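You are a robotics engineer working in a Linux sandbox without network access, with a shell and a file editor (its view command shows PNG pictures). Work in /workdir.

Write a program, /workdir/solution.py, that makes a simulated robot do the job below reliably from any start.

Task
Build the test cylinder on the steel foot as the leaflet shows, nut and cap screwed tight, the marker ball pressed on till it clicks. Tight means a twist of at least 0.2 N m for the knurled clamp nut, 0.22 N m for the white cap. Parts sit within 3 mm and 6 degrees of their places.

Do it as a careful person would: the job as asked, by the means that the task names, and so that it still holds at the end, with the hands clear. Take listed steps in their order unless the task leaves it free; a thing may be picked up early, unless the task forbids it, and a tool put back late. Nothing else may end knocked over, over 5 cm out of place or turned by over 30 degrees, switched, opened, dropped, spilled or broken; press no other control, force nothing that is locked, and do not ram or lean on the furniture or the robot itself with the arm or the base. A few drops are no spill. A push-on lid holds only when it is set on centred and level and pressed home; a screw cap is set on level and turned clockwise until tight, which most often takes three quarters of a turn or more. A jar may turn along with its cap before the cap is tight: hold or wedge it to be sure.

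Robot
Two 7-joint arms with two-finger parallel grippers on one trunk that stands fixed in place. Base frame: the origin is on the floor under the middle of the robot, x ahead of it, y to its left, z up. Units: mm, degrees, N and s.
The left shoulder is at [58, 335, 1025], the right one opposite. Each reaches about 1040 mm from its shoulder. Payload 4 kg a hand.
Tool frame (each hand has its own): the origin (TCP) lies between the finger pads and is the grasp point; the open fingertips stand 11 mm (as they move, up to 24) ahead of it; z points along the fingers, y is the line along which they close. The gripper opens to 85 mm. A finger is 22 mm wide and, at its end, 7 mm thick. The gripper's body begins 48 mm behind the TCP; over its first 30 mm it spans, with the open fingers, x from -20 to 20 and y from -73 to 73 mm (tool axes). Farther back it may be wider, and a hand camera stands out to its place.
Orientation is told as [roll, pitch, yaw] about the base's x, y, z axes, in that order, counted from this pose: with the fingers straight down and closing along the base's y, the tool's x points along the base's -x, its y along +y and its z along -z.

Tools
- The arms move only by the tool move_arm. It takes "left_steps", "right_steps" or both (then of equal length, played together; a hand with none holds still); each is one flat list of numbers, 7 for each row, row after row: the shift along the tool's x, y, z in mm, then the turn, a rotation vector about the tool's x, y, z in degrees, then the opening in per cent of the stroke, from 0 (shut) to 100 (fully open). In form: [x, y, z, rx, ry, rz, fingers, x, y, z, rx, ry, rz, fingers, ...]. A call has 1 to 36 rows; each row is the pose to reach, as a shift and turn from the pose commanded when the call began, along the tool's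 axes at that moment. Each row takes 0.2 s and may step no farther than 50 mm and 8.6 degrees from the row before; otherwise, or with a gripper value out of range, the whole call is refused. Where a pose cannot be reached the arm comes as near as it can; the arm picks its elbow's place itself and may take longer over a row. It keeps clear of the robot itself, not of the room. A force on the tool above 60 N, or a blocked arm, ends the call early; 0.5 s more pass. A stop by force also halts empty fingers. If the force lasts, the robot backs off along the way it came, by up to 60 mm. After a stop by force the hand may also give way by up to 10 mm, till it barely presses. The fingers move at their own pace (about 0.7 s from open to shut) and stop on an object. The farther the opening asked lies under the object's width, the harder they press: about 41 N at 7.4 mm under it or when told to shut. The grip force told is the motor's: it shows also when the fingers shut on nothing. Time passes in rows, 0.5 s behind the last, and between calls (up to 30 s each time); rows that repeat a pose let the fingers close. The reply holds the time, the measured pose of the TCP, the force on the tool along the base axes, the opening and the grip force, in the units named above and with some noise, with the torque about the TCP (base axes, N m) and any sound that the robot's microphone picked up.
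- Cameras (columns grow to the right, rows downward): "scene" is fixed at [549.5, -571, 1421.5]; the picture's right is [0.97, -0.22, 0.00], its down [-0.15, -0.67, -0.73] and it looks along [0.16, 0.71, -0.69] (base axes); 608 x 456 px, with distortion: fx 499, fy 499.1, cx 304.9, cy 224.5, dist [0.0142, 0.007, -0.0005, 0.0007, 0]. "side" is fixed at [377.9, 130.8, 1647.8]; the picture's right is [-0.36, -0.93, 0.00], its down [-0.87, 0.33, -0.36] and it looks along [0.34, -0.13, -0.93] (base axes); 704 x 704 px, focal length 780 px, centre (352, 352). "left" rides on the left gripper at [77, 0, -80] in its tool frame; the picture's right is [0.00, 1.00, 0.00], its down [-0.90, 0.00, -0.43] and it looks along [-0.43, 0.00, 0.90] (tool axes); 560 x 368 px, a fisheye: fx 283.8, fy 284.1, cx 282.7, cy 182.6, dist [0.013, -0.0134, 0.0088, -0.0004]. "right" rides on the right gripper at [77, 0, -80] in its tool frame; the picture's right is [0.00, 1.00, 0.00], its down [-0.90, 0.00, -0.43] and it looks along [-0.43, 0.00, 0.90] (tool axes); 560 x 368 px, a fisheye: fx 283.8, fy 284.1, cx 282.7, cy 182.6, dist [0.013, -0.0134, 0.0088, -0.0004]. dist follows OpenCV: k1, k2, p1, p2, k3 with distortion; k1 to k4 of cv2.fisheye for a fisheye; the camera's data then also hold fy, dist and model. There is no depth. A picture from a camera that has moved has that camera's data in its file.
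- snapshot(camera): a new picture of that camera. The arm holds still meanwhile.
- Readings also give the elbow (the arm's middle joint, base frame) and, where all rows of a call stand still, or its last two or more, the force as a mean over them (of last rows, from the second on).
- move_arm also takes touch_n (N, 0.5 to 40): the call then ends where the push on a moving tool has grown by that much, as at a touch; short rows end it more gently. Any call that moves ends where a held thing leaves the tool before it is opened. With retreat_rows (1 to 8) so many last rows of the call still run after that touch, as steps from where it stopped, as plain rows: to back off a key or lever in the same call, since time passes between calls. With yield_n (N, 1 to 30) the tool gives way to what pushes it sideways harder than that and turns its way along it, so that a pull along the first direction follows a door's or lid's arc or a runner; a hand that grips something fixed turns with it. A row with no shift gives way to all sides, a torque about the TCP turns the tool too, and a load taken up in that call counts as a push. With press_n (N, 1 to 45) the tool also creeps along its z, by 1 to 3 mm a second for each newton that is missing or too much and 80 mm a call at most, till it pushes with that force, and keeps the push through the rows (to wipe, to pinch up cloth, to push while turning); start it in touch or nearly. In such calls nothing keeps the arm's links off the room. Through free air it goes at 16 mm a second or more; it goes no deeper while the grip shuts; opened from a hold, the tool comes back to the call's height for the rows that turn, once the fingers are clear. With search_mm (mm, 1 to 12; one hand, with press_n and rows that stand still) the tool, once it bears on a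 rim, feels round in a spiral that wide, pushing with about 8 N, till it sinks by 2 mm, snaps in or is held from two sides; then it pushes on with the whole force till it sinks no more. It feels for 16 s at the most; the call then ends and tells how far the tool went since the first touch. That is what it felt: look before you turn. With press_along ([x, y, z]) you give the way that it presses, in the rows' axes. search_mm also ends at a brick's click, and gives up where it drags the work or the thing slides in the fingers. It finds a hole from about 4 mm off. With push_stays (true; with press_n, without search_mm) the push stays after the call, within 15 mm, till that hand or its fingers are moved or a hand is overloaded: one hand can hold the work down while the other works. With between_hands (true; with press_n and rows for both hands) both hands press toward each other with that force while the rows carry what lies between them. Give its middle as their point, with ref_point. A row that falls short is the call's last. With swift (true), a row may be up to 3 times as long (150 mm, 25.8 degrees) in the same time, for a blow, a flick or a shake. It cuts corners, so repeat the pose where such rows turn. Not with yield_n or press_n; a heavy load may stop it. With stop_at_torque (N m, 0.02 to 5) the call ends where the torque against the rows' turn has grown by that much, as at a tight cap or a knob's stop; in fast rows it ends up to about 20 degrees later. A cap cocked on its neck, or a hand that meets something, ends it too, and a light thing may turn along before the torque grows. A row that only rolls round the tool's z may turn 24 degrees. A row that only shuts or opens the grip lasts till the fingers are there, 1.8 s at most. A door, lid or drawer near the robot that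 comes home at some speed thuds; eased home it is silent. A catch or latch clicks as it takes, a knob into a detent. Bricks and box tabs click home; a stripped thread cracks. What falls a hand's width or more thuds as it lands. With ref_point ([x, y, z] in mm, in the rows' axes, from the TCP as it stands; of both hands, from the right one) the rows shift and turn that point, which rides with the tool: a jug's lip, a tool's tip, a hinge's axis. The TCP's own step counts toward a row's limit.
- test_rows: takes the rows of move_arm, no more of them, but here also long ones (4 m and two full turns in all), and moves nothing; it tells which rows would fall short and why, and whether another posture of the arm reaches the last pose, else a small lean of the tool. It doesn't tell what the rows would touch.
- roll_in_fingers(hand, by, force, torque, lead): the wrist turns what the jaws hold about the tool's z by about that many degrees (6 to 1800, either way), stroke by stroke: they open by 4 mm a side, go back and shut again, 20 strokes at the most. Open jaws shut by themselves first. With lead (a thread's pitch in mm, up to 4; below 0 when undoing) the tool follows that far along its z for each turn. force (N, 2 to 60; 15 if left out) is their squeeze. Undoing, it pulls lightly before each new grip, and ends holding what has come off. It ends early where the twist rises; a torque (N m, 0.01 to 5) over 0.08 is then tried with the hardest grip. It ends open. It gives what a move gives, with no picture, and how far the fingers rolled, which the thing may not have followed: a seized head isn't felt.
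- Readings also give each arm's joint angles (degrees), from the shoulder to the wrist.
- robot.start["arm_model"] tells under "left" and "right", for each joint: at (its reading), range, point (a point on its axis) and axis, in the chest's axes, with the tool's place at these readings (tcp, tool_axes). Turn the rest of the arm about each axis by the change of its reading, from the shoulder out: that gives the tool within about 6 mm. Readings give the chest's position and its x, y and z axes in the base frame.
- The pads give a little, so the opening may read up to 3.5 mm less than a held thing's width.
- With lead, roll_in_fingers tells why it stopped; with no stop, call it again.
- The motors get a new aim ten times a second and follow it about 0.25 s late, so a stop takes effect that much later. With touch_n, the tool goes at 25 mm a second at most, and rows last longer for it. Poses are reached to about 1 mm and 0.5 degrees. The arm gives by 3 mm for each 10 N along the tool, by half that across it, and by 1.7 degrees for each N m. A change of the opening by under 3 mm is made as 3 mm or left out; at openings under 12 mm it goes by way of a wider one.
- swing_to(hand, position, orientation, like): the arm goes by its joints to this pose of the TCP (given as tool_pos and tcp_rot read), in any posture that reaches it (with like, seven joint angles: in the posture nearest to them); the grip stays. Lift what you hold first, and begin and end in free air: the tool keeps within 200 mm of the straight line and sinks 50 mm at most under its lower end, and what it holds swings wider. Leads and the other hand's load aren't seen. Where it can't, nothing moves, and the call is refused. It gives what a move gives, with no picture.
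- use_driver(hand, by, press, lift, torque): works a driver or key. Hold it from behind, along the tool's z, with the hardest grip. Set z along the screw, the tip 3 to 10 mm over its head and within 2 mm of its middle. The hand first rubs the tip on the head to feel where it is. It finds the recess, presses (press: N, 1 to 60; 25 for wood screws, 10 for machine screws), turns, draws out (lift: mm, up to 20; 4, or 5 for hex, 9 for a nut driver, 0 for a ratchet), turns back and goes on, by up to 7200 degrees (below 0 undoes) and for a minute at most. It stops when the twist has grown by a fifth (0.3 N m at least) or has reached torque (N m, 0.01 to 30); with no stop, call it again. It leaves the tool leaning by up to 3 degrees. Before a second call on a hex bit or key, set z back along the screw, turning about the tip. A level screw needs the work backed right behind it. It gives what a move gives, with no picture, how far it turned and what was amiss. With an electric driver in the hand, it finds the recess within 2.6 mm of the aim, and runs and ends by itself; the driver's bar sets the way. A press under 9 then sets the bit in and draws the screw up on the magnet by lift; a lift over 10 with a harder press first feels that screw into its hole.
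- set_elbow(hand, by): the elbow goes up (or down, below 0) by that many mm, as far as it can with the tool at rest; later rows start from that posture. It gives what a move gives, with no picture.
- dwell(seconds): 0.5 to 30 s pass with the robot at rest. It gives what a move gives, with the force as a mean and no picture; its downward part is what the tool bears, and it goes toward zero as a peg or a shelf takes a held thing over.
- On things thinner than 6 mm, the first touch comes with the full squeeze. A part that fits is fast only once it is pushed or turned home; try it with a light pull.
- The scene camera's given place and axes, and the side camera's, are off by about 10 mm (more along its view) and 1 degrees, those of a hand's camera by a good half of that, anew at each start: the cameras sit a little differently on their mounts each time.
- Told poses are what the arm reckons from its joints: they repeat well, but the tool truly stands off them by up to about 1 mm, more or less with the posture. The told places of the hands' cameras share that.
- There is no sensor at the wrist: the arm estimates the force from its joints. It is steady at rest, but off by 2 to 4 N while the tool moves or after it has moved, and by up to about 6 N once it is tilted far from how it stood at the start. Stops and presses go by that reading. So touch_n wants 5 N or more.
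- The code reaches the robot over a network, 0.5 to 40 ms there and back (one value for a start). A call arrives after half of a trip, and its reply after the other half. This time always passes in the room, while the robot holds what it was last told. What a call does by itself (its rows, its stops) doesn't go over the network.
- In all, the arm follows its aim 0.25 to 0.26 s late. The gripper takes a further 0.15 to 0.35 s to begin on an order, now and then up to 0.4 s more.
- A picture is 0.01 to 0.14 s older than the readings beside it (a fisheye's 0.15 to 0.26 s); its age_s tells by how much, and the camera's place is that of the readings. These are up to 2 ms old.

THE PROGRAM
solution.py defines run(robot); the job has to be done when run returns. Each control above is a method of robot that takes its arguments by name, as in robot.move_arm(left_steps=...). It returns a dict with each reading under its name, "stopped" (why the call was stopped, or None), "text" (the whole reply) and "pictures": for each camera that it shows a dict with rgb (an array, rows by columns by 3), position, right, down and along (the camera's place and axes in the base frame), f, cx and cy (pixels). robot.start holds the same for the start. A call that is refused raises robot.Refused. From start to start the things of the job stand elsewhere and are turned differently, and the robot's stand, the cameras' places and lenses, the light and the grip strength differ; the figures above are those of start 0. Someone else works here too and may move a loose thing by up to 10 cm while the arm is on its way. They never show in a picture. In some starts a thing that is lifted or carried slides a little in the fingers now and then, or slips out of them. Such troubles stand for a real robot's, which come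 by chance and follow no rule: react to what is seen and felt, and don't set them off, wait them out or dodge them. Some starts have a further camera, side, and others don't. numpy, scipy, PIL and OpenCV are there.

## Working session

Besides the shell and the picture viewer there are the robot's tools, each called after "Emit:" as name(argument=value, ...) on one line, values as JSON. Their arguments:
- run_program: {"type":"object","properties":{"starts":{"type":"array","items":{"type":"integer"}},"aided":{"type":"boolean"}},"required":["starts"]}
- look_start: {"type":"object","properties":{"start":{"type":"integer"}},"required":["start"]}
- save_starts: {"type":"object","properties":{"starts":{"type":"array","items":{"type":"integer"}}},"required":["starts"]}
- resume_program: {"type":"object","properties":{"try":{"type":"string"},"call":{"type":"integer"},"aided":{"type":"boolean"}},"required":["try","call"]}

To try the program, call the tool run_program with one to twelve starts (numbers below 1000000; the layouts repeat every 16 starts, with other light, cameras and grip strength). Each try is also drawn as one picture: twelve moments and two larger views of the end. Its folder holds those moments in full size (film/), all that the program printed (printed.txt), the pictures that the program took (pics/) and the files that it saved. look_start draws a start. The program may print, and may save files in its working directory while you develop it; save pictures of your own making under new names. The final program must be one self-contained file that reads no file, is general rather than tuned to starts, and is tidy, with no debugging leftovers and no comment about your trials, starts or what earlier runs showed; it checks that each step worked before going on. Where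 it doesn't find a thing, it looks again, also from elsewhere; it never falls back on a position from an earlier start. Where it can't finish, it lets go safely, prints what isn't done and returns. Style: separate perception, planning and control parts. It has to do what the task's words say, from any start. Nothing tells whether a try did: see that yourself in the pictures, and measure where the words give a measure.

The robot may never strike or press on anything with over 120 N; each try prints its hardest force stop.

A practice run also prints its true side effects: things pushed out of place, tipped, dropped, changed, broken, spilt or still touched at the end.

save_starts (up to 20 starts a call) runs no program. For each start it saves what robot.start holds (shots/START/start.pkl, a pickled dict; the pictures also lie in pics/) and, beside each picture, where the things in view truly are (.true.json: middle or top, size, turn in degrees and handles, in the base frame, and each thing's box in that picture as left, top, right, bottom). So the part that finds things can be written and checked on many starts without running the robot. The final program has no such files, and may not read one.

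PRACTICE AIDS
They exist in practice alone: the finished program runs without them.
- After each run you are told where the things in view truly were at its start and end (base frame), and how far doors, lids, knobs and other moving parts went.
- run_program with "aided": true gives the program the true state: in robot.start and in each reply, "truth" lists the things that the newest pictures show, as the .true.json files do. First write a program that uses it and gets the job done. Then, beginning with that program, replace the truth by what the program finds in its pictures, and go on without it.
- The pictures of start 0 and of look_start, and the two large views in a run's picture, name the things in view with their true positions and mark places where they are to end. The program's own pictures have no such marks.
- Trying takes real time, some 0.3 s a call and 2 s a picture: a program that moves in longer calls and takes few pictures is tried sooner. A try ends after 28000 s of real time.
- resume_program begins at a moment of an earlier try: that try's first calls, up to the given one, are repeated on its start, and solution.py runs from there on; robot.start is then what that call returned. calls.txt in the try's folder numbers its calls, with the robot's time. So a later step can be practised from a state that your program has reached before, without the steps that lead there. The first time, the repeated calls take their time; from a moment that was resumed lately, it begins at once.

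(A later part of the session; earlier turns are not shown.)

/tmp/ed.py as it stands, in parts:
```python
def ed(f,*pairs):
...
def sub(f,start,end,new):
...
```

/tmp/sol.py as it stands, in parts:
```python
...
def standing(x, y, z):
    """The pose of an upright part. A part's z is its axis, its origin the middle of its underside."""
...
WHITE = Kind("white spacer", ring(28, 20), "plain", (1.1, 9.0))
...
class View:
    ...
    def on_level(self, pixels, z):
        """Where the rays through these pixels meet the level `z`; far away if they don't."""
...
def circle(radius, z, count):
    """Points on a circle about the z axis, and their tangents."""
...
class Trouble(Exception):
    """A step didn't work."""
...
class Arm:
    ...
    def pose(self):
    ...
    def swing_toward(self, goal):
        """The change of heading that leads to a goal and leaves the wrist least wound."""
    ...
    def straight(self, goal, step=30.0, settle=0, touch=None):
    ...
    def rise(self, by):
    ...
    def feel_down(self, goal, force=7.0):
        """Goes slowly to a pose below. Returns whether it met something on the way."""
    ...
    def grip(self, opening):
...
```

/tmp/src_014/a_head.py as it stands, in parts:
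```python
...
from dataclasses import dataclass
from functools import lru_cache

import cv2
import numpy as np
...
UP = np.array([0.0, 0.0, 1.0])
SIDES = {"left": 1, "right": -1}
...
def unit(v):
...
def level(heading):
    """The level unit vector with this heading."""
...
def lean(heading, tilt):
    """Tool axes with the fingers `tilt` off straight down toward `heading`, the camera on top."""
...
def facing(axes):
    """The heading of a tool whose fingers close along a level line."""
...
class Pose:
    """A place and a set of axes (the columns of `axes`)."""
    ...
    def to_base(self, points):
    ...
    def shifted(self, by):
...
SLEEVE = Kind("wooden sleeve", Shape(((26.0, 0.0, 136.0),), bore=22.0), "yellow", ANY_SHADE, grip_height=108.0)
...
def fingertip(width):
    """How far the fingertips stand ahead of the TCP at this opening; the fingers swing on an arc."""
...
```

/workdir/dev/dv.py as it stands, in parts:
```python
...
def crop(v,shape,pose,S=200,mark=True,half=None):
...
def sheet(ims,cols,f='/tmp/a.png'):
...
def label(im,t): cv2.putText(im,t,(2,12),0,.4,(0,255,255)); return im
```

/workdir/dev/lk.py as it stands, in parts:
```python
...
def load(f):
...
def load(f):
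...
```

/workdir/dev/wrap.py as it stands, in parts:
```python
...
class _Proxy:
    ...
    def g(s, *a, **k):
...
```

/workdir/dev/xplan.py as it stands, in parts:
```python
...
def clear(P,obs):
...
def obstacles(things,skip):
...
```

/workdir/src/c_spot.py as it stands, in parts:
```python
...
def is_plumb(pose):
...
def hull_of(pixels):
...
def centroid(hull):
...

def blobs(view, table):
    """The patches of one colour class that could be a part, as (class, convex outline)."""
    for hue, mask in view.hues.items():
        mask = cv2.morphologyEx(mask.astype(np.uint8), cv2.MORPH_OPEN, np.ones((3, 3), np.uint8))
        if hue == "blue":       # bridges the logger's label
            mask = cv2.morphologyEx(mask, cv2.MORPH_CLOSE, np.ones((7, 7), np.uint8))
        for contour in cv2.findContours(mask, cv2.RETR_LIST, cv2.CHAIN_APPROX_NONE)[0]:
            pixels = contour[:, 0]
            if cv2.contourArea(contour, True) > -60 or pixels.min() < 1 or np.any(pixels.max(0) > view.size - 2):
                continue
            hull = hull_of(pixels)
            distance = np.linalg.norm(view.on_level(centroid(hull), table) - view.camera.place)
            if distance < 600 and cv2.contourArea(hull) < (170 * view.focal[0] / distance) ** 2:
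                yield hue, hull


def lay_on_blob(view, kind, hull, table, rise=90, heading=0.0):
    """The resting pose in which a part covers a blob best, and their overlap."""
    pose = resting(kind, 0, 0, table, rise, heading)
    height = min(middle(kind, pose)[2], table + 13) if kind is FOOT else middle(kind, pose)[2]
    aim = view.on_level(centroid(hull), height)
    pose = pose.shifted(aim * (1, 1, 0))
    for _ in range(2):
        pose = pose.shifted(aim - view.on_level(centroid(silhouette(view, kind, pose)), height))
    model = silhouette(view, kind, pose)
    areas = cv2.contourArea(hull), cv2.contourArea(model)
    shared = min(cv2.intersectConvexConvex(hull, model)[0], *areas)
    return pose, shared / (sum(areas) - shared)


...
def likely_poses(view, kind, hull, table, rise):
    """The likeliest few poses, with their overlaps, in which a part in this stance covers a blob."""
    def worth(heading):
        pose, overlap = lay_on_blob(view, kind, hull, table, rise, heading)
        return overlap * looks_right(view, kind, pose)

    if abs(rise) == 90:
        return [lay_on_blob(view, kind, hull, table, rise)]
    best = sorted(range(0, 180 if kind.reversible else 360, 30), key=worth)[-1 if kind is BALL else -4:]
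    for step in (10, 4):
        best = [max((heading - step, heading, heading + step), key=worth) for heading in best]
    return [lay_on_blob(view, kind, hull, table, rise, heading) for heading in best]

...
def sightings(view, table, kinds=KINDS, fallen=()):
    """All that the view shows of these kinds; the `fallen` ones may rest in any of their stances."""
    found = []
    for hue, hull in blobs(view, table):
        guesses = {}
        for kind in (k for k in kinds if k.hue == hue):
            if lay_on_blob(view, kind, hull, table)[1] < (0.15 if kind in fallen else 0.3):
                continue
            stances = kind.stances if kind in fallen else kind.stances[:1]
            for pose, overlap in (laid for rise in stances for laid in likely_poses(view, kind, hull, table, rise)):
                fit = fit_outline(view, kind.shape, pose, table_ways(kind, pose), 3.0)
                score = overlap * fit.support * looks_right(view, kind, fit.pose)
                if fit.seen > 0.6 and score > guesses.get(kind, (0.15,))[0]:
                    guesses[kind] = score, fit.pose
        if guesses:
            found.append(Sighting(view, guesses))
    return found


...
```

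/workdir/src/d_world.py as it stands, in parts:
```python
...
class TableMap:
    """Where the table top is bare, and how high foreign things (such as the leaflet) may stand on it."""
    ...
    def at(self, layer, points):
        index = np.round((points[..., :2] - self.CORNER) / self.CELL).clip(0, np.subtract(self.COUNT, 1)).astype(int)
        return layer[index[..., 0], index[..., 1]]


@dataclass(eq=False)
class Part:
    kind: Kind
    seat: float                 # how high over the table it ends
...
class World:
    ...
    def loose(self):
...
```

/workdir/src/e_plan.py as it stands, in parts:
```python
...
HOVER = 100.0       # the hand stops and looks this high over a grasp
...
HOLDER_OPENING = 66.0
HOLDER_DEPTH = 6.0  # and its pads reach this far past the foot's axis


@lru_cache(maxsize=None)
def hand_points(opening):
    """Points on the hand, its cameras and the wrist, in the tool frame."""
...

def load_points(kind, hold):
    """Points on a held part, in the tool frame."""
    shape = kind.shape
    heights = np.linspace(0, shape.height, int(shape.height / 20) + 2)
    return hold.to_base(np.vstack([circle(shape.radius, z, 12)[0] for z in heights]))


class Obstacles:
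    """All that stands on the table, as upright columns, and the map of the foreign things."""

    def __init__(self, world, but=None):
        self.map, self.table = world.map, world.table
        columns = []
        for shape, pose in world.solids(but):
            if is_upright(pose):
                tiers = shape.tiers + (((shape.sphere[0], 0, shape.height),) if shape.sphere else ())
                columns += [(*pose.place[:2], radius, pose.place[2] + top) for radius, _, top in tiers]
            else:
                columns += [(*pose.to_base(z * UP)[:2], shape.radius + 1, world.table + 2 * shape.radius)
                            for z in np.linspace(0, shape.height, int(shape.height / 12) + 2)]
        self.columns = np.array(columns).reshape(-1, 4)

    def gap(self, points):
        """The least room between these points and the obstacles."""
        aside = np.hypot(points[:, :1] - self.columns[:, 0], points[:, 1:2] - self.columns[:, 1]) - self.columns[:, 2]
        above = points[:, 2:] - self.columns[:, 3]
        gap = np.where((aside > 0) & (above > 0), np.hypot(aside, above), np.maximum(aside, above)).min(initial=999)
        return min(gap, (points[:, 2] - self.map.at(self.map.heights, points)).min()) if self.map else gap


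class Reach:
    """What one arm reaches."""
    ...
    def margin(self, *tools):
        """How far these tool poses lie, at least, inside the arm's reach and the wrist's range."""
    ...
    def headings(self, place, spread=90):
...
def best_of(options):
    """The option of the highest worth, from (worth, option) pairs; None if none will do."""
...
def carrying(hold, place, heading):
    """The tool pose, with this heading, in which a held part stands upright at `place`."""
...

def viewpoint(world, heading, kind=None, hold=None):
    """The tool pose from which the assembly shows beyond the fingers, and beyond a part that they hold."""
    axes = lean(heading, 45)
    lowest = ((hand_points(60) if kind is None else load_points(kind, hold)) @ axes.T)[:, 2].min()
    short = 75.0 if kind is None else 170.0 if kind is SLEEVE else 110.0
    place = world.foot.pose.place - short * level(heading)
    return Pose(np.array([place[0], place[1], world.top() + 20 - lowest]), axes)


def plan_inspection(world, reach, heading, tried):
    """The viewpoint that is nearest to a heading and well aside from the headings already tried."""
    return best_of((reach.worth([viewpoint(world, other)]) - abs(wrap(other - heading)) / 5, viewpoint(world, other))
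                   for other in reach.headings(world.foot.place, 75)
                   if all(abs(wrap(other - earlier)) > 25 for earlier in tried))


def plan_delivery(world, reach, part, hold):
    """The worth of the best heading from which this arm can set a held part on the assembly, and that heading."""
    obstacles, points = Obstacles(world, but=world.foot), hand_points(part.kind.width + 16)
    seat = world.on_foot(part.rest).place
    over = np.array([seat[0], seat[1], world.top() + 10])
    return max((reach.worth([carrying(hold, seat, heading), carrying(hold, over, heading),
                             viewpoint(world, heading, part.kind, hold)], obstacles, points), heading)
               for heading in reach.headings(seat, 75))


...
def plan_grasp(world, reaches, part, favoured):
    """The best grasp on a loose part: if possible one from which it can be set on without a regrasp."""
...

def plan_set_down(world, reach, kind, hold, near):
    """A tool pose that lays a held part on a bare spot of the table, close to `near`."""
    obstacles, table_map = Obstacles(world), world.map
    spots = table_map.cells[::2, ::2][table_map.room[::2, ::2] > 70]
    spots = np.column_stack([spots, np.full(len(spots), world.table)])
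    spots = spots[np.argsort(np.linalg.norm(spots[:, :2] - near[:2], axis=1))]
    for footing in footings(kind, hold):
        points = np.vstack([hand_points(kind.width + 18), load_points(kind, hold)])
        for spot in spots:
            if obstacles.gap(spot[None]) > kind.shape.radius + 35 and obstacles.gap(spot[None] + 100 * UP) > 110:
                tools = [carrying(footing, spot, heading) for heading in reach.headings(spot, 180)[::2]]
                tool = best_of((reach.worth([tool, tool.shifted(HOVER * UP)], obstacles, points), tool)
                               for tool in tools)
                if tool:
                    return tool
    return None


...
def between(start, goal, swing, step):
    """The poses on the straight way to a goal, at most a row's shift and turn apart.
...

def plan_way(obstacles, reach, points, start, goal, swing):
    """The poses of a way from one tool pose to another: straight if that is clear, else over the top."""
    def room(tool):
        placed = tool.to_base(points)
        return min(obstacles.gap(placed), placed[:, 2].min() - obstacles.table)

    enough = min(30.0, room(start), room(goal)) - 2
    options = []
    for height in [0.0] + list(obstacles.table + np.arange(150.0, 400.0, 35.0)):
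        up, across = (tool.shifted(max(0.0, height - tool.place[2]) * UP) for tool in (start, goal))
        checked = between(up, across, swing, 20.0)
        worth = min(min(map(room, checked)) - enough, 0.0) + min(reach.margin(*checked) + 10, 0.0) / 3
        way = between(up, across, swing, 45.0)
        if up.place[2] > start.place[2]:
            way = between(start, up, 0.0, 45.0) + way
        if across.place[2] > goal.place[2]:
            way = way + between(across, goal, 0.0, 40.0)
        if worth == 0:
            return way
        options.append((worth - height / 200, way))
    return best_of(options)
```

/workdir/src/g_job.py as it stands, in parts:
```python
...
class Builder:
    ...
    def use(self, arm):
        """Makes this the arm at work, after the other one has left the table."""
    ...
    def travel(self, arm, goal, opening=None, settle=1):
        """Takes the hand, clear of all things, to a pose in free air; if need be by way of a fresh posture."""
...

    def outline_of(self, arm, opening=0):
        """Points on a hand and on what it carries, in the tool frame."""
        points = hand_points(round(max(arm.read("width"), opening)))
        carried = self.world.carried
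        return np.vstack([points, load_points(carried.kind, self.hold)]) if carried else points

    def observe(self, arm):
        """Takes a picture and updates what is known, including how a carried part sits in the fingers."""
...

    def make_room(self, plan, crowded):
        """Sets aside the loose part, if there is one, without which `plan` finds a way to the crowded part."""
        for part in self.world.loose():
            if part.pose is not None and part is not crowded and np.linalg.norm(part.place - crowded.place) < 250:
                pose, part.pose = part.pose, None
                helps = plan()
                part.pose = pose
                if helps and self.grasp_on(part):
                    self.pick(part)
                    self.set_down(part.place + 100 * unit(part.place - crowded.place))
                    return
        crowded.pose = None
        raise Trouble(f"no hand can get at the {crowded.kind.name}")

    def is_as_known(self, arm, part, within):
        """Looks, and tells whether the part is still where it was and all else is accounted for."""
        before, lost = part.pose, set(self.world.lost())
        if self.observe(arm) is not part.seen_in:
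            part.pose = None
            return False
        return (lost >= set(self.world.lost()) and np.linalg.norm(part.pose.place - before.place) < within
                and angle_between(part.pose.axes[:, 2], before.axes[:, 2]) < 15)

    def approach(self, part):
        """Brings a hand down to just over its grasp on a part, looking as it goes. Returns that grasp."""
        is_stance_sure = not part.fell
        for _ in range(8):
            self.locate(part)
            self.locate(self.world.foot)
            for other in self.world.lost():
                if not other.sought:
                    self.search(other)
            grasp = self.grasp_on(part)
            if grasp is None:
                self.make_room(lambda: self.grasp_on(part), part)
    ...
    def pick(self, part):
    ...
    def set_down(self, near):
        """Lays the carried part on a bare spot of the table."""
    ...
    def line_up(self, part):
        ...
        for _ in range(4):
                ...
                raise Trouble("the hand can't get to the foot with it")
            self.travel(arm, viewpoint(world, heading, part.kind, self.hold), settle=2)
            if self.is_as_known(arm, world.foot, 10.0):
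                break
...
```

```bash
cd /workdir; for f in build.sh wrap.py res.py drop.py st.py lg.py lk.py dv.py ed.py mock.py; do echo "=== $f"; cat dev/$f; done; ls runs
```

```text
=== build.sh
#!/bin/bash
cd /workdir
if [ "$1" = clean ]; then cat src/[a-z]_*.py > solution.py; else cat src/[a-z]_*.py dev/wrap.py > solution.py; fi
python3 -c "import ast;ast.parse(open('solution.py').read())" && wc -l solution.py
=== wrap.py


# ======================= development wrapper (not part of the final program) =======================
import pickle as _pk, time as _tm, traceback as _tb, functools as _ft
np.set_printoptions(precision=1, suppress=True, linewidth=250)
_LOG = None; _B = None; _TRUTH = [None]
def _log(*a):
    print(*a, file=_LOG, flush=True)
class _Proxy:
    def __init__(s, r):
        s._r = r; s.start = r.start; s.Refused = r.Refused; s.n = 0; s.pic = None
    def __getattr__(s, name):
        f = getattr(s._r, name)
        def call(**k):
            s.n += 1
            try:
                r = f(**k)
            except s._r.Refused as e:
                _log(f'  #{s.n} {name} REFUSED {e} {k}'); raise
            if name == 'snapshot':
                s.pic = r['pictures'][k['camera']]; _TRUTH[0] = r.get('truth')
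                _log(f'  #{s.n} snapshot {k["camera"]}'); return r
            opts = {a: b for a, b in k.items() if not a.endswith('_steps')}
            line = f'  #{s.n} t={r["time_s"]} {name if name != "move_arm" else ""}{opts or ""}'
            for h in SIDES:
                if h + '_steps' in k or k.get('hand') == h or (_B and _B.holder and _B.holder.side == h):
                    rows = k.get(h + '_steps', [])
                    line += f' | {h[0]} n{len(rows)//7} {np.array(rows[-7:])} p{r[h+"_tool_pos"]} r{r[h+"_tcp_rot"]} F{r[h+"_force"]} T{r[h+"_torque"]} w{r[h+"_width"]} g{r[h+"_gripper_force"]} q{np.round(r[h+"_joint angles"]).astype(int)}'.replace(', ', ',')
            extra = [l for l in r['text'].split('\n') if not l.startswith(('left_', 'right_', 'time_s', 'chest', 'truth'))]
            if r.get('stopped'): line += f' STOP<{r["stopped"]}>'
            _log(line, [e[:200] for e in extra if e and e not in str(r.get('stopped'))] or '')
            return r
        return call
def _trace(cls, name):
    f = getattr(cls, name)
    @_ft.wraps(f)
    def g(s, *a, **k):
        _log(f'>{name}', *[x.kind.name if isinstance(x, Part) else x.side if isinstance(x, Arm) else '' for x in a])
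        try:
            return f(s, *a, **k)
        except Trouble as e:
            _log(f'<{name} TROUBLE {e}'); raise
    setattr(cls, name, g)
for _n in list(vars(Builder)):
    if callable(getattr(Builder, _n)) and not _n.startswith('_') and _n not in ('use', 'travel', 'observe', 'in_hand', 'locate', 'search', 'is_as_known', 'persist', 'choose_grasp', 'map_table', 'clear_assembly'):
        _trace(Builder, _n)
def _true(name, place):
    T = [t for t in _TRUTH[0] or [] if t['name'] == name]
    return min(T, key=lambda t: np.linalg.norm(np.array(t['centre'])[:2] - place[:2])) if T else None
def _err(kind, pose):
    c = pose.to_base((kind.shape.height / 2 if kind is not BALL else 17.5) * UP); t = _true(kind.name, c)
    return f'{c}' + (f' err{c - t["centre"]}' if t else '')
_look = Arm.look
def _look2(arm):
    v = _look(arm); w = _B.world; p = arm.rig.robot
    P = lambda q: None if q is None else (q.place, q.axes)
    _pk.dump(dict(pic=p.pic, side=arm.side, tool=P(v.tool), width=v.width, mount=P(arm.mount), table=w.table, truth=_TRUTH[0],
                  poses=[P(q.pose) for q in w.parts], built={w.parts.index(q): z for q, z in w.built.items()},
                  carried=w.carried and w.parts.index(w.carried), hold=P(_B.hold)), open(f'look{p.n:03d}.pkl', 'wb'))
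    return v
Arm.look = _look2
_obs = World.observe
def _obs2(w, view, in_hand=()):
    before = {q: q.pose for q in w.parts}; t = _tm.process_time()
    _obs(w, view, in_hand)
    _log('    observe %.1fs' % (_tm.process_time() - t), *[f'{q.kind.name.split()[0]}:' + ('LOST' if q.pose is None else _err(q.kind, q.pose) + ('' if before[q] is not None and np.linalg.norm(before[q].place - q.pose.place) < 4 else ' MOVED'))
         for q in w.parts if q.pose is not before[q] and (q is w.foot or q.pose is None or before[q] is None or np.linalg.norm(q.place[:2] - view.tool.place[:2]) < 45 or np.linalg.norm(before[q].place - q.pose.place) > 4)])
World.observe = _obs2
_hi = hold_in
def hold_in(view, kind, hold):
    h = _hi(view, kind, hold)
    _log('    hold_in', 'NONE' if h is None else f'd{h.place - hold.place} a{angle_between(h.axes[:, 2], hold.axes[:, 2]):.1f} {_err(kind, view.tool.times(h))}')
    return h
_sp = World.sight_past
def _sp2(w, view, *a):
    b = w.foot.pose; _sp(w, view, *a); _log('    sight_past', w.foot.pose.place - b.place, _err(FOOT, w.foot.pose))
World.sight_past = _sp2
_ff = World.find_on_foot
def _ff2(w, view, part):
    t = _tm.process_time(); p = _ff(w, view, part)
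    _log('    find_on_foot %.1fs' % (_tm.process_time() - t), None if p is None else f'over seat {p.place[2] - w.table - part.seat:.1f} {_err(part.kind, p)}'); return p
World.find_on_foot = _ff2
_sv = World.survey
def _sv2(w, views):
    t = _tm.process_time(); m = _sv(w, views); _log('    survey %.1fs table %.2f' % (_tm.process_time() - t, w.table), [(q.kind.name, None if q.pose is None else q.place.round(1).tolist()) for q in w.parts]); return m
World.survey = _sv2
_init = Builder.__init__
def _init2(s, robot):
    global _B
    _init(s, robot); _B = s
Builder.__init__ = _init2
_P = lambda q: None if q is None else (q.place, q.axes)
_Q = lambda q: None if q is None else Pose(*q)
_persist = Builder.persist
def _persist2(b, part):
    w = b.world; r = b.rig.robot
    _pk.dump(dict(table=w.table, map=vars(w.map), parts=[(_P(q.pose), q.place, q.fell) for q in w.parts], built={w.parts.index(q): z for q, z in w.built.items()},
                  arms={h: (_P(a.mount), _P(a.aim), a.opening) for h, a in b.rig.arms.items()}, arm=b.arm and b.arm.side, index=w.parts.index(part),
                  start={k: r.start[k] for k in ('chest position', 'chest axes', 'arm_model')}), open(f'state{r.n:03d}_{w.parts.index(part)}.pkl', 'wb'))
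    _persist(b, part)
Builder.persist = _persist2
_STATE = None
def _restore(b):
    S = _STATE; w = b.world; w.table = S['table']; w.map = TableMap.__new__(TableMap); vars(w.map).update(S['map'])
    for q, (pose, place, fell) in zip(w.parts, S['parts']): q.pose, q.place, q.fell = _Q(pose), place, fell
    w.built = {w.parts[i]: z for i, z in S['built'].items()}
    for h, (m, aim, o) in S['arms'].items(): a = b.rig.arms[h]; a.mount, a.aim, a.opening = _Q(m), _Q(aim), o
    b.arm = S['arm'] and b.rig.arms[S['arm']]; b.done = w.parts[1:S['index']]
_LAST = 10
def _resume(b):
    _restore(b)
    for part in b.world.parts[_STATE['index']:_LAST + 1]:
        b.persist(part); b.done.append(part)
_run = run
def run(robot):
    global _LOG
    _LOG = open('log.txt', 'w')
    try:
        p = _Proxy(robot)
        if _STATE:
            p.start = {**robot.start, **_STATE['start']}; Builder.build = _resume
        _run(p)
    except Exception:
        _log(_tb.format_exc()); print(_tb.format_exc()[-600:])
=== res.py
"""res.py RUN part_index [patch.py]: builds solution.py that resumes RUN at that part; prints the call number"""
import sys,glob,base64,zlib,os
f=glob.glob(f'/workdir/runs/{sys.argv[1]}/state*_{sys.argv[2]}.pkl')[0]
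os.system('/workdir/dev/build.sh >/dev/null')
with open('/workdir/solution.py','a') as o:
    o.write('\nimport base64, zlib\n_STATE = _pk.loads(zlib.decompress(base64.b64decode(%r)))\n'%base64.b64encode(zlib.compress(open(f,'rb').read())))
    for p in sys.argv[3:]: o.write(open(p).read() if os.path.exists(p) else p+'\n')
print('resume',sys.argv[1],'call',int(os.path.basename(f)[5:8]))
=== drop.py

_rng = np.random.default_rng(SEED); _dropped = set(); _follow = Arm.follow; _lu = Builder.line_up; _armed = [False]
def _lu2(s, part):
    _armed[0] = part not in _dropped and s.world.parts.index(part) in WHICH
    _dropped.add(part); return _lu(s, part)
Builder.line_up = _lu2
def _follow2(arm, poses, settle=0, touch=None):
    if not _armed[0]: return _follow(arm, poses, settle, touch)
    _armed[0] = False; poses = list(poses)
    if TILT:
        kind = _B.world.carried.kind; g = Pose(arm.aim.place + (40 if kind is not SLEEVE else -20) * UP, arm.aim.axes @ turn((0, TILT * _rng.uniform(0.6, 1.1), 0)))
        poses = between(arm.aim, g, 0, 30.0); k = len(poses); _follow(arm, poses); poses = poses[-1:] * 2
    else:
        k = int(_rng.integers(1, len(poses) + 1))
        if k > 2: _follow(arm, poses[:k - 2])
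        poses = poses[max(k - 2, 0):k]
    _log('DROP', _B.world.carried.kind.name, k); w = arm.held_width; arm.opening = min(w + 14, 85); arm.held_width = None
    _follow(arm, poses, 2); arm.grip(0.0); arm.held_width = w; arm.check_load(False)
Arm.follow = _follow2
=== st.py
"""st.py glob: per run one line per topic"""
import sys,glob,re,numpy as np
for d in sorted(glob.glob('/workdir/runs/'+sys.argv[1])):
    L=open(d+'/log.txt').read().split('\n'); step=''; part=''; fo=[]; nud={}; short=[]; n=0; ev=[]; g=0; rel=[]; he=None; q2=99; qm=0
    for l in L:
        m=re.match(r'  #(\d+)',l)
        if m: n=int(m[1])
        if l.startswith('>'):
            step=l[1:].split()[0]
            if step in('mount','tighten'): part=l.split()[1][:3]+('T' if step=='tighten' else '')
            if step=='lower': key=f'{part}@{n}'; nud[key]=0
        if 'touch_n' in l and step=='lower': nud[key]+=1
        m=re.search(r'over seat (\S+)',l)
        if m: fo.append(f'{part}{float(m[1]):+.1f}')
        elif 'find_on_foot' in l: fo.append(f'{part}:NONE@{n}')
        if 'TROUBLE' in l and (not ev or l.split('TROUBLE')[1][:45] not in ev[-1]): ev.append(f'#{n}{l.split("TROUBLE")[1][:45]}')
        if 'swing_to' in l: ev.append(f'#{n} swing')
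        if 'REFUSED' in l or 'Traceback' in l: ev.append(f'#{n} '+l[:80])
        if 'out of reach' in l: ev.append(f'#{n} short')
        if 'STOP<' in l and 'as was asked' not in l and 'rose to' not in l: ev.append(f'#{n} '+re.search(r'STOP<(?:[^:>]*:)?([^;>]*)',l)[1][:40])
        m=re.search(r'heard: (\w+)',l)
        if m: ev.append(f'#{n} {m[1]}')
        for m in re.finditer(r'(\w+):LOST',l): ev.append(f'#{n} lost {m[1]}')
        m=re.search(r'hold_in (NONE|d\[([^\]]*)\] a(\S+))',l)
        if m and (m[1]=='NONE' or np.linalg.norm(np.array(m[2].split(),float))>2.5 or float(m[3])>2): ev.append(f'#{n} hold {part} {re.sub(" +"," ",m[1])}')
        for m in re.finditer(r' g([\d.]+) q\[([^\]]*)\]',l):
            g=max(g,float(m[1])); q=np.array(m[2].split(),int); q2=min(q2,q[1])
            if step not in('screw','stroke','survey'): qm=max(qm,abs(q[[0,2,4,6]]).max())
    print(d.split('/')[-1],f'grip {g} minq2 {q2} maxq {qm} nudges',{k:v for k,v in nud.items() if v>1},'|',' '.join(fo)); print('    ','; '.join(ev)[:900])
=== lg.py
"""lg.py run_dir from to [fields]   compact log view. fields letters: d(rows) p r F T w g q"""
import sys,re,glob
d=glob.glob(f'/workdir/runs/{sys.argv[1]}')[0]; a,b=int(sys.argv[2]),int(sys.argv[3]); keep=sys.argv[4] if len(sys.argv)>4 else 'pFw'
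n=0
for l in open(d+'/log.txt'):
    m=re.match(r'  #(\d+)',l)
    if m: n=int(m[1])
    if not a<=n<=b: continue
    if 'snapshot' in l: print(f'#{n}s',end=''); continue
    l=re.sub(r'"(left|right) joints allow[^"]*",? ?','',l).replace('[]','').rstrip()
    if m:
        if 'd' not in keep: l=re.sub(r' n\d+ \[[^\]]*\]','',l)
        for k in 'prFTq':
            if k not in keep: l=re.sub(rf' {k}\[[^\]]*\]','',l)
        for k in 'wg':
            if k not in keep: l=re.sub(rf' {k}-?[\d.]+','',l)
        l=re.sub(r'STOP<stopped in (row \d+).*as was asked.*?>',r'TOUCH \1',l).replace("{'touch_n': ",'{')
        l=re.sub(r'; the commanded pose[^>]*','',l)
    print(re.sub(r'\[ +','[',re.sub(' +',' ',l.strip()))[:330])
=== lk.py
import sys; sys.path.insert(0,'/workdir/dev')
from dv import *
def load(f):
    L=pickle.load(open(glob.glob('/workdir/runs/'+f+'.pkl')[0],'rb')); P=lambda q:None if q is None else Pose(*q)
    v=View(L['pic'],L['side'],P(L['tool']),L['width'],P(L['mount'])); w=World(); w.table=L['table']
    for p,q in zip(w.parts,L['poses']):
        if q: p.set(P(q))
    w.built={w.parts[i]:z for i,z in L['built'].items()}; w.carried=L['carried'] and w.parts[L['carried']]
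    return v,w,P(L['hold']),L['truth']
class _AllBare:
    bare=None; heights='h'
    def at(s,layer,p): return True if layer is None else np.full(len(p),-np.inf)
_load=load
def load(f):
    v,w,h,T=_load(f); w.map=_AllBare(); return v,w,h,T
=== dv.py
import sys,glob,importlib,types; sys.path.insert(0,'/workdir/dev')
from data import *
import cv2
src=''.join(open(f).read() for f in sorted(glob.glob('/workdir/src/[a-z]_*.py')))
open('/tmp/sol.py','w').write(src); sys.path.insert(0,'/tmp')
from sol import *
import sol
np.set_printoptions(precision=2,suppress=True,linewidth=200)
KN={k.name:k for k in KINDS}
CAMR=np.column_stack([[0,1,0],unit([-.9029,0,-.4298]),unit([-.4298,0,.9029])])
def mkview(h,p,w=85,corr=None):
    R=Rotation.from_matrix(np.column_stack([p['right'],p['down'],p['along']])).as_matrix()@CAMR.T
    return View(p,h,Pose(np.array(p['position'])-R@[77,0,-80],R),w,corr)
def crop(v,shape,pose,S=200,mark=True,half=None):
    pts,_=outline(shape,pose.to_own(v.camera.place)); px=v.project(pose.to_base(pts))
    c=(px.max(0)+px.min(0))/2; half=half or (px.max(0)-px.min(0)).max()/2+6; k=S/2/half
    M=np.array([[k,0,S/2-k*c[0]],[0,k,S/2-k*c[1]]])
    im=cv2.warpAffine(v.rgb.clip(0,255).astype(np.uint8),M,(S,S),flags=cv2.INTER_CUBIC)[...,::-1].copy()
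    if mark:
        for q in px@M[:,:2].T+M[:,2]: cv2.circle(im,tuple(np.round(q*8).astype(int)),6,(255,0,255),-1,cv2.LINE_AA,3)
    return im
def sheet(ims,cols,f='/tmp/a.png'):
    ims=list(ims)+[ims[0]*0]*(-len(ims)%cols)
    cv2.imwrite(f,np.vstack([np.hstack(ims[i:i+cols]) for i in range(0,len(ims),cols)]))
def label(im,t): cv2.putText(im,t,(2,12),0,.4,(0,255,255)); return im
=== ed.py
def ed(f,*pairs):
    p='/workdir/src/'+f; s=open(p).read()
    for a,b in zip(pairs[::2],pairs[1::2]):
        assert s.count(a)==1,(s.count(a),a); s=s.replace(a,b)
    open(p,'w').write(s)
def sub(f,start,end,new):
    p='/workdir/src/'+f; s=open(p).read(); assert s.count(start)==1,(s.count(start),start); i=s.index(start); j=s.index(end,i+len(start)) if end else len(s)
    open(p,'w').write(s[:i]+new+s[j:])
=== mock.py
"""Kinematic stand-in for the robot, with perception replaced by truth: checks planning and row limits."""
import sys; sys.path.insert(0,'/workdir/dev')
from dv import *
import time,io,contextlib
WW=pickle.load(open('/tmp/W.pkl','rb'))
class Refused(Exception): pass
class Mock:
    Refused=Refused
    def __init__(s,n):
        s.start=pickle.load(open(f'/workdir/shots/{n}/start.pkl','rb')); s.r=dict(s.start); s.t=0; s.n=n; s.calls=0; s.mingap=999; s.minreach=999
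        s.P={h:Pose(np.array(s.start[h+'_tool_pos']),Rotation.from_euler('xyz',s.start[h+'_tcp_rot'],degrees=True).as_matrix()@np.diag([-1.,1,-1])) for h in SIDES}
        s.wind={h:SIDES[h]*s.start[h+'_joint angles'][6] for h in SIDES}; s.b=None; s.turn=0; s.maxwind=0
    def snapshot(s,camera): return {'pictures':{camera:None}}
    def roll_in_fingers(s,**k): s.r=dict(s.r); s.r['stopped']='rose to the torque'; s.t+=20; return s.r
    def swing_to(s,**k): print('SWING'); return s.r
    def move_arm(s,touch_n=None,**k):
        s.r=r=dict(s.r); r['stopped']=None; r['text']=''; s.calls+=1; w=s.b.world; dt=0
        for h in SIDES:
            if h+'_steps' not in k: continue
            rows=np.array(k[h+'_steps']).reshape(-1,7); assert 1<=len(rows)<=36; prev=np.zeros(7); P0=s.P[h]; arm=s.b.rig.arms[h]; t=0
            for row in rows:
                d=row-prev; roll=not np.any(row[[0,1,3,4]])
                assert np.linalg.norm(d[:3])<=50 and np.linalg.norm(d[3:6])<=(24.01 if roll else 8.6) and 0<=row[6]<=100.001,(row,prev)
                P=P0.times(Pose(row[:3],turn(row[3:6]))); t+=max(.2,np.linalg.norm(d[3:6])/65)
                s.wind[h]-=wrap(facing(P.axes)-facing(s.P[h].axes))-(arm.reach.bearing(P.place)-arm.reach.bearing(s.P[h].place)); s.P[h]=P; prev=row
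                if w.map is not None:
                    s.minreach=min(s.minreach,arm.reach.margin(P)); s.maxwind=max(s.maxwind,abs(s.wind[h]))
                    if np.linalg.norm(d[:3])>10: s.mingap=min(s.mingap,Obstacles(w).gap(P.to_base(hand_points(round(r[h+'_width'])))))
                if touch_n and w.carried:
                    q=P.times(s.b.hold).place; on=np.linalg.norm(q[:2]-w.foot.place[:2])<5; z=w.table+(w.carried.rest if on else 0)
                    if q[2]<z: s.P[h]=P.shifted((z-q[2])*UP); r['stopped']='as was asked'; r['text']='snap' if w.carried.kind is BALL else ''; break
                if roll and row[6]*.85<r[h+'_width']-1 and abs(d[5])>0: s.turn+=d[5]
            dt=max(dt,t); op=rows[-1,6]*.85; P=s.P[h]; wd=op
            for p in w.parts:
                if p is w.carried and arm is s.b.arm: wd=max(wd,p.kind.width)
                elif p in w.built:
                    if p.kind.thread and abs(P.place[2]-w.table-w.built[p]-30)<8 and np.linalg.norm(P.place[:2]-w.foot.place[:2])<3: wd=max(wd,p.kind.width)
                elif p.pose is not None and p is not w.carried and np.linalg.norm(P.place[:2]-p.place[:2])<30 and P.place[2]<w.table+p.kind.grip_height+45: wd=max(wd,p.kind.width)
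            r[h+'_width']=wd; r[h+'_tool_pos']=P.place; r[h+'_tcp_rot']=Rotation.from_matrix(P.axes@np.diag([-1.,1,-1])).as_euler('xyz',degrees=True)
            r[h+'_gripper_force']=35; r[h+'_joint angles']=[0,30,0,0,0,0,SIDES[h]*s.wind[h]]
            r[h+'_torque']=[0,0,.7 if op<wd-1 and arm is s.b.arm and s.turn>(2100 if wd<30 else 3800) else 0]
        s.t+=dt+.5; return r
def play(n,jig=None):
    m=Mock(n); mounts,table,poses,mp=WW[n]; T=truth(n)
    def survey_(w,views):
        w.table=table
        for p,q in zip(w.parts,poses):
            q=q or standing(*[t for t in T if t['name']==p.kind.name][0]['centre'][:2],table)
            p.set(q)
        if jig: jig(w)
        return mounts
    def observe(w,view,in_hand=()):
        for p in [w.foot]+w.loose():
            if p.pose is not None: p.seen_in=view
    sol.World.survey=survey_; sol.World.observe=observe; sol.World.sight_past=lambda *a:None
    sol.World.find_on_foot=lambda w,v,p:w.on_foot(w.built[p]); sol.hold_in=lambda v,k,h:h; sol.Arm.look=lambda a:object()
    sol.TableMap=lambda *a:mp
    log=[]; G=sol.plan_grasp
    def pg(w,r,p,f):
        g=G(w,r,p,f)
        if g:
            t=p.pose.times(g.grip); log.append('%s%d/%d%s'%(g.side[0],angle_between(t.axes[:,2],-UP),Obstacles(w,but=p).gap(t.to_base(hand_points(g.opening))),'' if g.delivers else '!'))
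        return g
    sol.plan_grasp=pg; B=sol.Builder
    def mk(robot): m.b=B(robot); return m.b
    sol.Builder=mk; t0=time.time(); out=io.StringIO()
    try:
        with contextlib.redirect_stdout(out): sol.run(m)
    finally: sol.Builder=B; sol.plan_grasp=G
    print(n,'sim %.0f calls %d cpu %.0f gap %.0f reach %.0f wind %.0f'%(m.t,m.calls,time.time()-t0,m.mingap,m.minreach,m.maxwind),' '.join(log),[l for l in out.getvalue().split('\n') if l and 'tightened' not in l and 'is built' not in l][:3])
if __name__=='__main__':
    for n in map(int,sys.argv[1:]) if sys.argv[1:] else range(16): play(n)
002_start0
003_start0
004_start0
005_start0
006_start0
007_start0
008_start1
008_start11
008_start2
008_start5
009_start0
009_start10
009_start12
009_start13
009_start14
009_start15
009_start3
009_start4
009_start6
009_start7
009_start8
009_start9
010_start0
010_start1
010_start3
010_start4
011_start1
012_start1
013_start1
014_start1
014_start11
014_start2
014_start5
015_start6
015_start7
015_start8
015_start9
016_start9
017_start10
017_start12
017_start13
```

```bash
cd /workdir; dev/build.sh clean; ls runs/017_start10/*.pkl | head -40 | xargs -n1 basename | tr '\n' ' '; cat > /tmp/t1.py <<'E'
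import sys; sys.path.insert(0,'/workdir/dev')
from lk import *
import glob
ims=[]
for f in sorted(glob.glob('/workdir/runs/017_start10/look0[67]*.pkl'))[:8]:
    n=f.split('/')[-1][:-4]
    v,w,h,T=load('017_start10/'+n)
    t=[t for t in T or [] if t['name']=='white spacer']
    if not t: print(n,'not in view'); continue
    c=np.array(t[0]['centre']); print(n,c,t[0].get('turn'),[ (x['name'],x['centre']) for x in T if np.linalg.norm(np.array(x['centre'])-c)<70])
    ims.append(label(crop(v,WHITE.shape,standing(c[0],c[1],740),240,False,60),n))
sheet(ims,4)
E
python3 /tmp/t1.py
```

```text
1839 solution.py
look002.pkl look003.pkl look005.pkl look006.pkl look008.pkl look009.pkl look011.pkl look012.pkl look014.pkl look015.pkl look017.pkl look018.pkl look021.pkl look023.pkl look030.pkl look032.pkl look034.pkl look036.pkl look041.pkl look044.pkl look050.pkl look052.pkl look054.pkl look062.pkl look064.pkl look066.pkl look068.pkl look070.pkl look072.pkl look074.pkl look076.pkl look078.pkl look080.pkl look082.pkl look084.pkl look086.pkl look089.pkl look091.pkl look093.pkl look095.pkl look062 [ 608. -148.  754.] None [('white spacer', [608.0, -148.0, 754.0]), ('marker ball', [634.0, -140.0, 752.0])]
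look064 [ 608. -148.  754.] None [('white spacer', [608.0, -148.0, 754.0]), ('marker ball', [634.0, -140.0, 752.0])]
look066 [ 608. -148.  754.] None [('white spacer', [608.0, -148.0, 754.0]), ('marker ball', [634.0, -140.0, 752.0])]
look068 [ 608. -148.  754.] None [('white spacer', [608.0, -148.0, 754.0]), ('marker ball', [634.0, -140.0, 752.0])]
look070 [ 608. -148.  754.] None [('white spacer', [608.0, -148.0, 754.0]), ('marker ball', [634.0, -140.0, 752.0])]
look072 [ 608. -148.  754.] None [('white spacer', [608.0, -148.0, 754.0]), ('marker ball', [634.0, -140.0, 752.0])]
look074 [ 608. -148.  754.] None [('white spacer', [608.0, -148.0, 754.0]), ('marker ball', [634.0, -140.0, 752.0])]
look076 [ 608. -148.  754.] None [('white spacer', [608.0, -148.0, 754.0]), ('marker ball', [634.0, -140.0, 752.0])]
```

View /tmp/a.png

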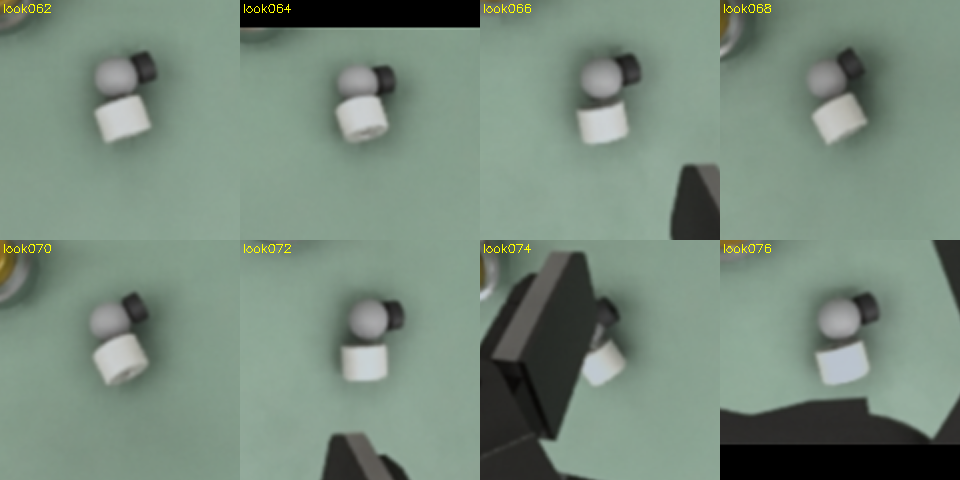

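```bash
cd /workdir; cp -r src /tmp/src_017; cat > /tmp/e.py <<'E'
import sys; sys.path.insert(0,'/workdir/dev')
from ed import *
ed('a_head.py','from functools import lru_cache\n','from functools import lru_cache\nfrom itertools import combinations\n')
sub('c_spot.py','def blobs(view, table):','def lay_on_blob','''def halves(contour):
    """The convex outlines of the pieces that a contour falls into when it is cut at its deepest notches."""
    notches = cv2.convexityDefects(contour, np.sort(cv2.convexHull(contour, returnPoints=False), axis=0))
    deep = sorted((depth, index) for _, _, index, depth in ([] if notches is None else notches[:, 0]) if depth > 512)
    for first, second in combinations(sorted(index for _, index in deep[-3:]), 2):
        for piece in contour[first:second + 1], np.vstack([contour[second:], contour[:first + 1]]):
            if cv2.contourArea(piece) > 60:
                yield hull_of(piece)


def blobs(view, table, cut=False):
    """The patches of one colour class that could be a part, as (class, convex outline).

    With `cut`, also the pieces of patches that could be two parts in touch.
    """
    for hue, mask in view.hues.items():
        mask = cv2.morphologyEx(mask.astype(np.uint8), cv2.MORPH_OPEN, np.ones((3, 3), np.uint8))
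        if hue == "blue":       # bridges the logger's label
            mask = cv2.morphologyEx(mask, cv2.MORPH_CLOSE, np.ones((7, 7), np.uint8))
        for contour in cv2.findContours(mask, cv2.RETR_LIST, cv2.CHAIN_APPROX_NONE)[0]:
            pixels = contour[:, 0]
            if cv2.contourArea(contour, True) > -60 or pixels.min() < 1 or np.any(pixels.max(0) > view.size - 2):
                continue
            hull = hull_of(pixels)
            distance = np.linalg.norm(view.on_level(centroid(hull), table) - view.camera.place)
            if distance < 600 and cv2.contourArea(hull) < (170 * view.focal[0] / distance) ** 2:
                yield from ((hue, piece) for piece in [hull, *(halves(contour) if cut else ())])


''')
ed('c_spot.py','    for hue, hull in blobs(view, table):\n        guesses = {}','    for hue, hull in blobs(view, table, cut=bool(fallen)):\n        guesses = {}')
sub('e_plan.py','def load_points(kind, hold):','class Obstacles','''def bounding_points(shape, pose):
    """Points on the cylinder that encloses a solid."""
    heights = np.linspace(0, shape.height, int(shape.height / 20) + 2)
    return pose.to_base(np.vstack([circle(shape.radius, z, 12)[0] for z in heights]))


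''')
ed('e_plan.py','''                columns += [(*pose.to_base(z * UP)[:2], shape.radius + 1, world.table + 2 * shape.radius)
                            for z in np.linspace(0, shape.height, int(shape.height / 12) + 2)]
''','''                points = bounding_points(shape, pose)
                top = points[:, 2].max()
                columns += [(*point[:2], 2.0, top) for point in points]
                columns.append((*points.mean(0)[:2], min(shape.radius, shape.height / 2), top))
''','load_points(kind, hold)])\n        for spot','bounding_points(kind.shape, hold)])\n        for spot')
sub('e_plan.py','def viewpoint(','def plan_inspection','''def viewpoint(world, heading, kind=None, hold=None):
    """The tool pose from which the assembly shows beyond the fingers, and beyond a part that they hold.

    With a part, the hand stands off to one side where that keeps the part over the table.
    """
    axes = lean(heading, 45)
    lowest = ((hand_points(60) if kind is None else bounding_points(kind.shape, hold)) @ axes.T)[:, 2].min()
    short = 75.0 if kind is None else 170.0 if kind is SLEEVE else 110.0
    places = [world.foot.pose.place - short * level(heading + aside) for aside in (0, 25, -25, 50, -50)]
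    place = places[0] if kind is None else max(places, key=world.map.safety)
    return Pose(np.array([place[0], place[1], world.top() + 20 - lowest]), axes)


''')
sub('e_plan.py','    return max((reach.worth([carrying(hold, seat, heading)','@dataclass\nclass Grasp','''
    def worth(heading):
        tools = [carrying(hold, seat, heading), carrying(hold, over, heading),
                 viewpoint(world, heading, part.kind, hold)]
        return reach.worth(tools, obstacles, points) + 8 * world.map.safety(tools[2].place)

    return max((worth(heading), heading) for heading in reach.headings(seat, 75))


''')
ed('d_world.py','''        return layer[index[..., 0], index[..., 1]]
''','''        return layer[index[..., 0], index[..., 1]]

    def safety(self, place):
        """From 0 at the table's edge to 1 where a part that falls is likely to stay on the table."""
        return min(self.at(self.room, place) / 70.0, 1.0)
''')
ed('e_plan.py','def plan_set_down(','''def plan_push(world, reaches, part):
    """The side, and the first and last pose, of a shut hand that pushes a crowded part into the open; or None."""
    others, everything = Obstacles(world, but=part), Obstacles(world)
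    body, points = bounding_points(part.kind.shape, part.pose), hand_points(0)
    options = []
    for way in range(0, 360, 15):
        along = level(way)
        freed = [others.gap(body + share * PUSH * along) for share in (0.0, 0.3, 1.0)]
        if freed[1] < min(freed[0], 0.0) or freed[2] < 15 or world.map.safety(part.place + PUSH * along) < 0.5:
            continue
        rolling = 0.0 if is_plumb(part.pose) else abs(np.cross(along, part.pose.axes[:, 2])[2])
        behind = (part.place + (((body - part.place) @ along).min() - 18) * along) * (1, 1, 0) + (world.table + 3) * UP
        for tilt, heading in ((tilt, way + quarter) for tilt in (0, 20, 45) for quarter in (0, 90, 180, 270)):
            axes = lean(heading, tilt)
            start = Pose(behind - axes @ (-11.0 * np.sign(tilt), 0.0, fingertip(0)), axes)
            end = start.shifted((PUSH + 10) * along)
            if min(others.gap(start.shifted(share * PUSH * along).to_base(points)) for share in (0.4, 0.8, 1.2)) > 2:
                options += [(reach.worth([start, start.shifted(HOVER * UP), end], everything, points)
                             + min(freed[2], 40.0) / 2 - 30 * rolling, (reach.side, start, end)) for reach in reaches]
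    return best_of(options)


def plan_set_down(''','HOLDER_DEPTH = 6.0  # and its pads reach this far past the foot\'s axis\n','HOLDER_DEPTH = 6.0  # and its pads reach this far past the foot\'s axis\nPUSH = 50.0         # how far a part is pushed that no hand can get at\n',
'def plan_way(','''def low_corner(obstacles, reach, points, start, goal, swing):
    """The pose under a higher goal to which a load can be carried level, if there is one."""
    corner = goal.shifted((start.place[2] - goal.place[2]) * UP)
    way = between(start, corner, swing, 20.0)
    is_clear = all(obstacles.gap(tool.to_base(points)) > 28 for tool in way) and reach.margin(*way) > 0
    return corner if goal.place[2] > start.place[2] + 30 and is_clear else None


def plan_way(''')
ed('g_job.py','load_points(carried.kind, self.hold)','bounding_points(carried.kind.shape, self.hold)',
'''            self.travel(arm, viewpoint(world, heading, part.kind, self.hold), settle=2)
''','''            self.carry(viewpoint(world, heading, part.kind, self.hold))
''','''    def outline_of(''','''    def carry(self, goal):
        """Takes the carried part to a pose, low over the table for as long as that is clear."""
        arm = self.arm
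        corner = low_corner(Obstacles(self.world), arm.reach, self.outline_of(arm), arm.aim, goal, arm.swing_toward(goal))
        if corner:
            self.travel(arm, corner, settle=0)
        self.travel(arm, goal, settle=2)

    def outline_of(''')
sub('g_job.py','    def make_room(self, plan, crowded):','    def is_as_known','''    def make_room(self, plan, crowded):
        """Sets aside the loose part without which `plan` finds a way to the crowded part, or pushes one clear."""
        world, hindering = self.world, []
        for part in world.loose():
            if part.pose is not None and part is not crowded and np.linalg.norm(part.place - crowded.place) < 250:
                pose, part.pose = part.pose, None
                hindering += [part] if plan() else []
                part.pose = pose
        for part in filter(self.grasp_on, hindering):
            self.pick(part)
            self.set_down(part.place + 100 * unit(part.place - crowded.place))
            return
        if not any(self.push(part) for part in [crowded] + hindering if part is not world.foot):
            crowded.pose = None
            raise Trouble(f"no hand can get at the {crowded.kind.name}")

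    def push(self, part):
        """Pushes a part into the open with the shut fingers. Returns False if there is no way to."""
        plan = plan_push(self.world, [arm.reach for arm in self.rig.arms.values()], part)
        if plan:
            side, start, end = plan
            arm = self.use(self.rig.arms[side])
            self.travel(arm, start.shifted(HOVER * UP), 60.0)
            if self.is_as_known(arm, part, 4.0):
                arm.grip(0.0)
                arm.straight(start.shifted(45 * UP), 25.0)
                if not arm.feel_down(start, 8.0):
                    arm.straight(end, 5.0, touch=10.0)
                    arm.straight(arm.aim.shifted(8 * unit(start.place - end.place)))
                arm.rise(HOVER)
                part.pose, part.fell = None, True
        return bool(plan)

''')
E
python3 /tmp/e.py; grep -n load_points src/*; cat > /tmp/t2.py <<'E'
import sys; sys.path.insert(0,'/workdir/dev')
from lk import *
import time
S=pickle.load(open(glob.glob('/workdir/runs/017_start10/state*_2.pkl')[0],'rb'))
mp=TableMap.__new__(TableMap); vars(mp).update(S['map'])
R=[Reach(h,np.array([58,s*335,1025.])) for h,s in SIDES.items()]
for n in range(62,78,2):
    v,w,h,T=load(f'017_start10/look{n:03d}'); w.map=mp
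    p=w.parts[2]; p.fell=True; p.place=np.array([620,-120,750.]); t=time.time(); w.observe(v)
    print(n,'%.1fs'%(time.time()-t),p.pose and (p.place,p.pose.axes[:,2]))
    if p.pose and n<66:
        t=time.time(); g=plan_grasp(w,R,p,None); print(' grasp',g and (g.side,g.delivers),'ball',bool(plan_grasp(w,R,w.parts[10],None)),'%.1fs'%(time.time()-t))
        for q in p,w.parts[10]:
            t=time.time(); g=plan_push(w,R,q); print(' push',g and (g[0],g[1].place,g[2].place,facing(g[1].axes),g[1].axes[2,2]),'%.1fs'%(time.time()-t))
E
python3 /tmp/t2.py
```

```text
62 0.7s (array([ 608.74, -149.19,  754.36]), array([0.79, 0.61, 0.  ]))
 grasp ('right', True) ball False 0.1s
 push ('right', array([ 630.67, -174.19,  769.57]), array([ 588.24, -131.76,  769.57]), 225.0, np.float64(-0.9396926207859084)) 0.4s
 push None 0.3s
64 0.3s (array([ 607.09, -149.09,  754.36]), array([0.77, 0.64, 0.  ]))
 grasp ('right', True) ball False 0.1s
 push ('right', array([ 628.82, -173.89,  769.57]), array([ 586.39, -131.46,  769.57]), 225.0, np.float64(-0.9396926207859084)) 0.4s
 push None 0.3s
66 0.4s (array([ 608.53, -148.63,  754.36]), array([0.79, 0.61, 0.  ]))
68 0.9s (array([ 608.92, -148.43,  754.36]), array([0.82, 0.57, 0.  ]))
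70 0.8s (array([ 601.91, -146.37,  754.36]), array([0.92, 0.4 , 0.  ]))
72 0.3s (array([ 609.27, -147.35,  754.36]), array([-0.54,  0.84,  0.  ]))
74 0.3s None
76 0.5s (array([ 608.38, -148.79,  754.36]), array([0.78, 0.63, 0.  ]))
```

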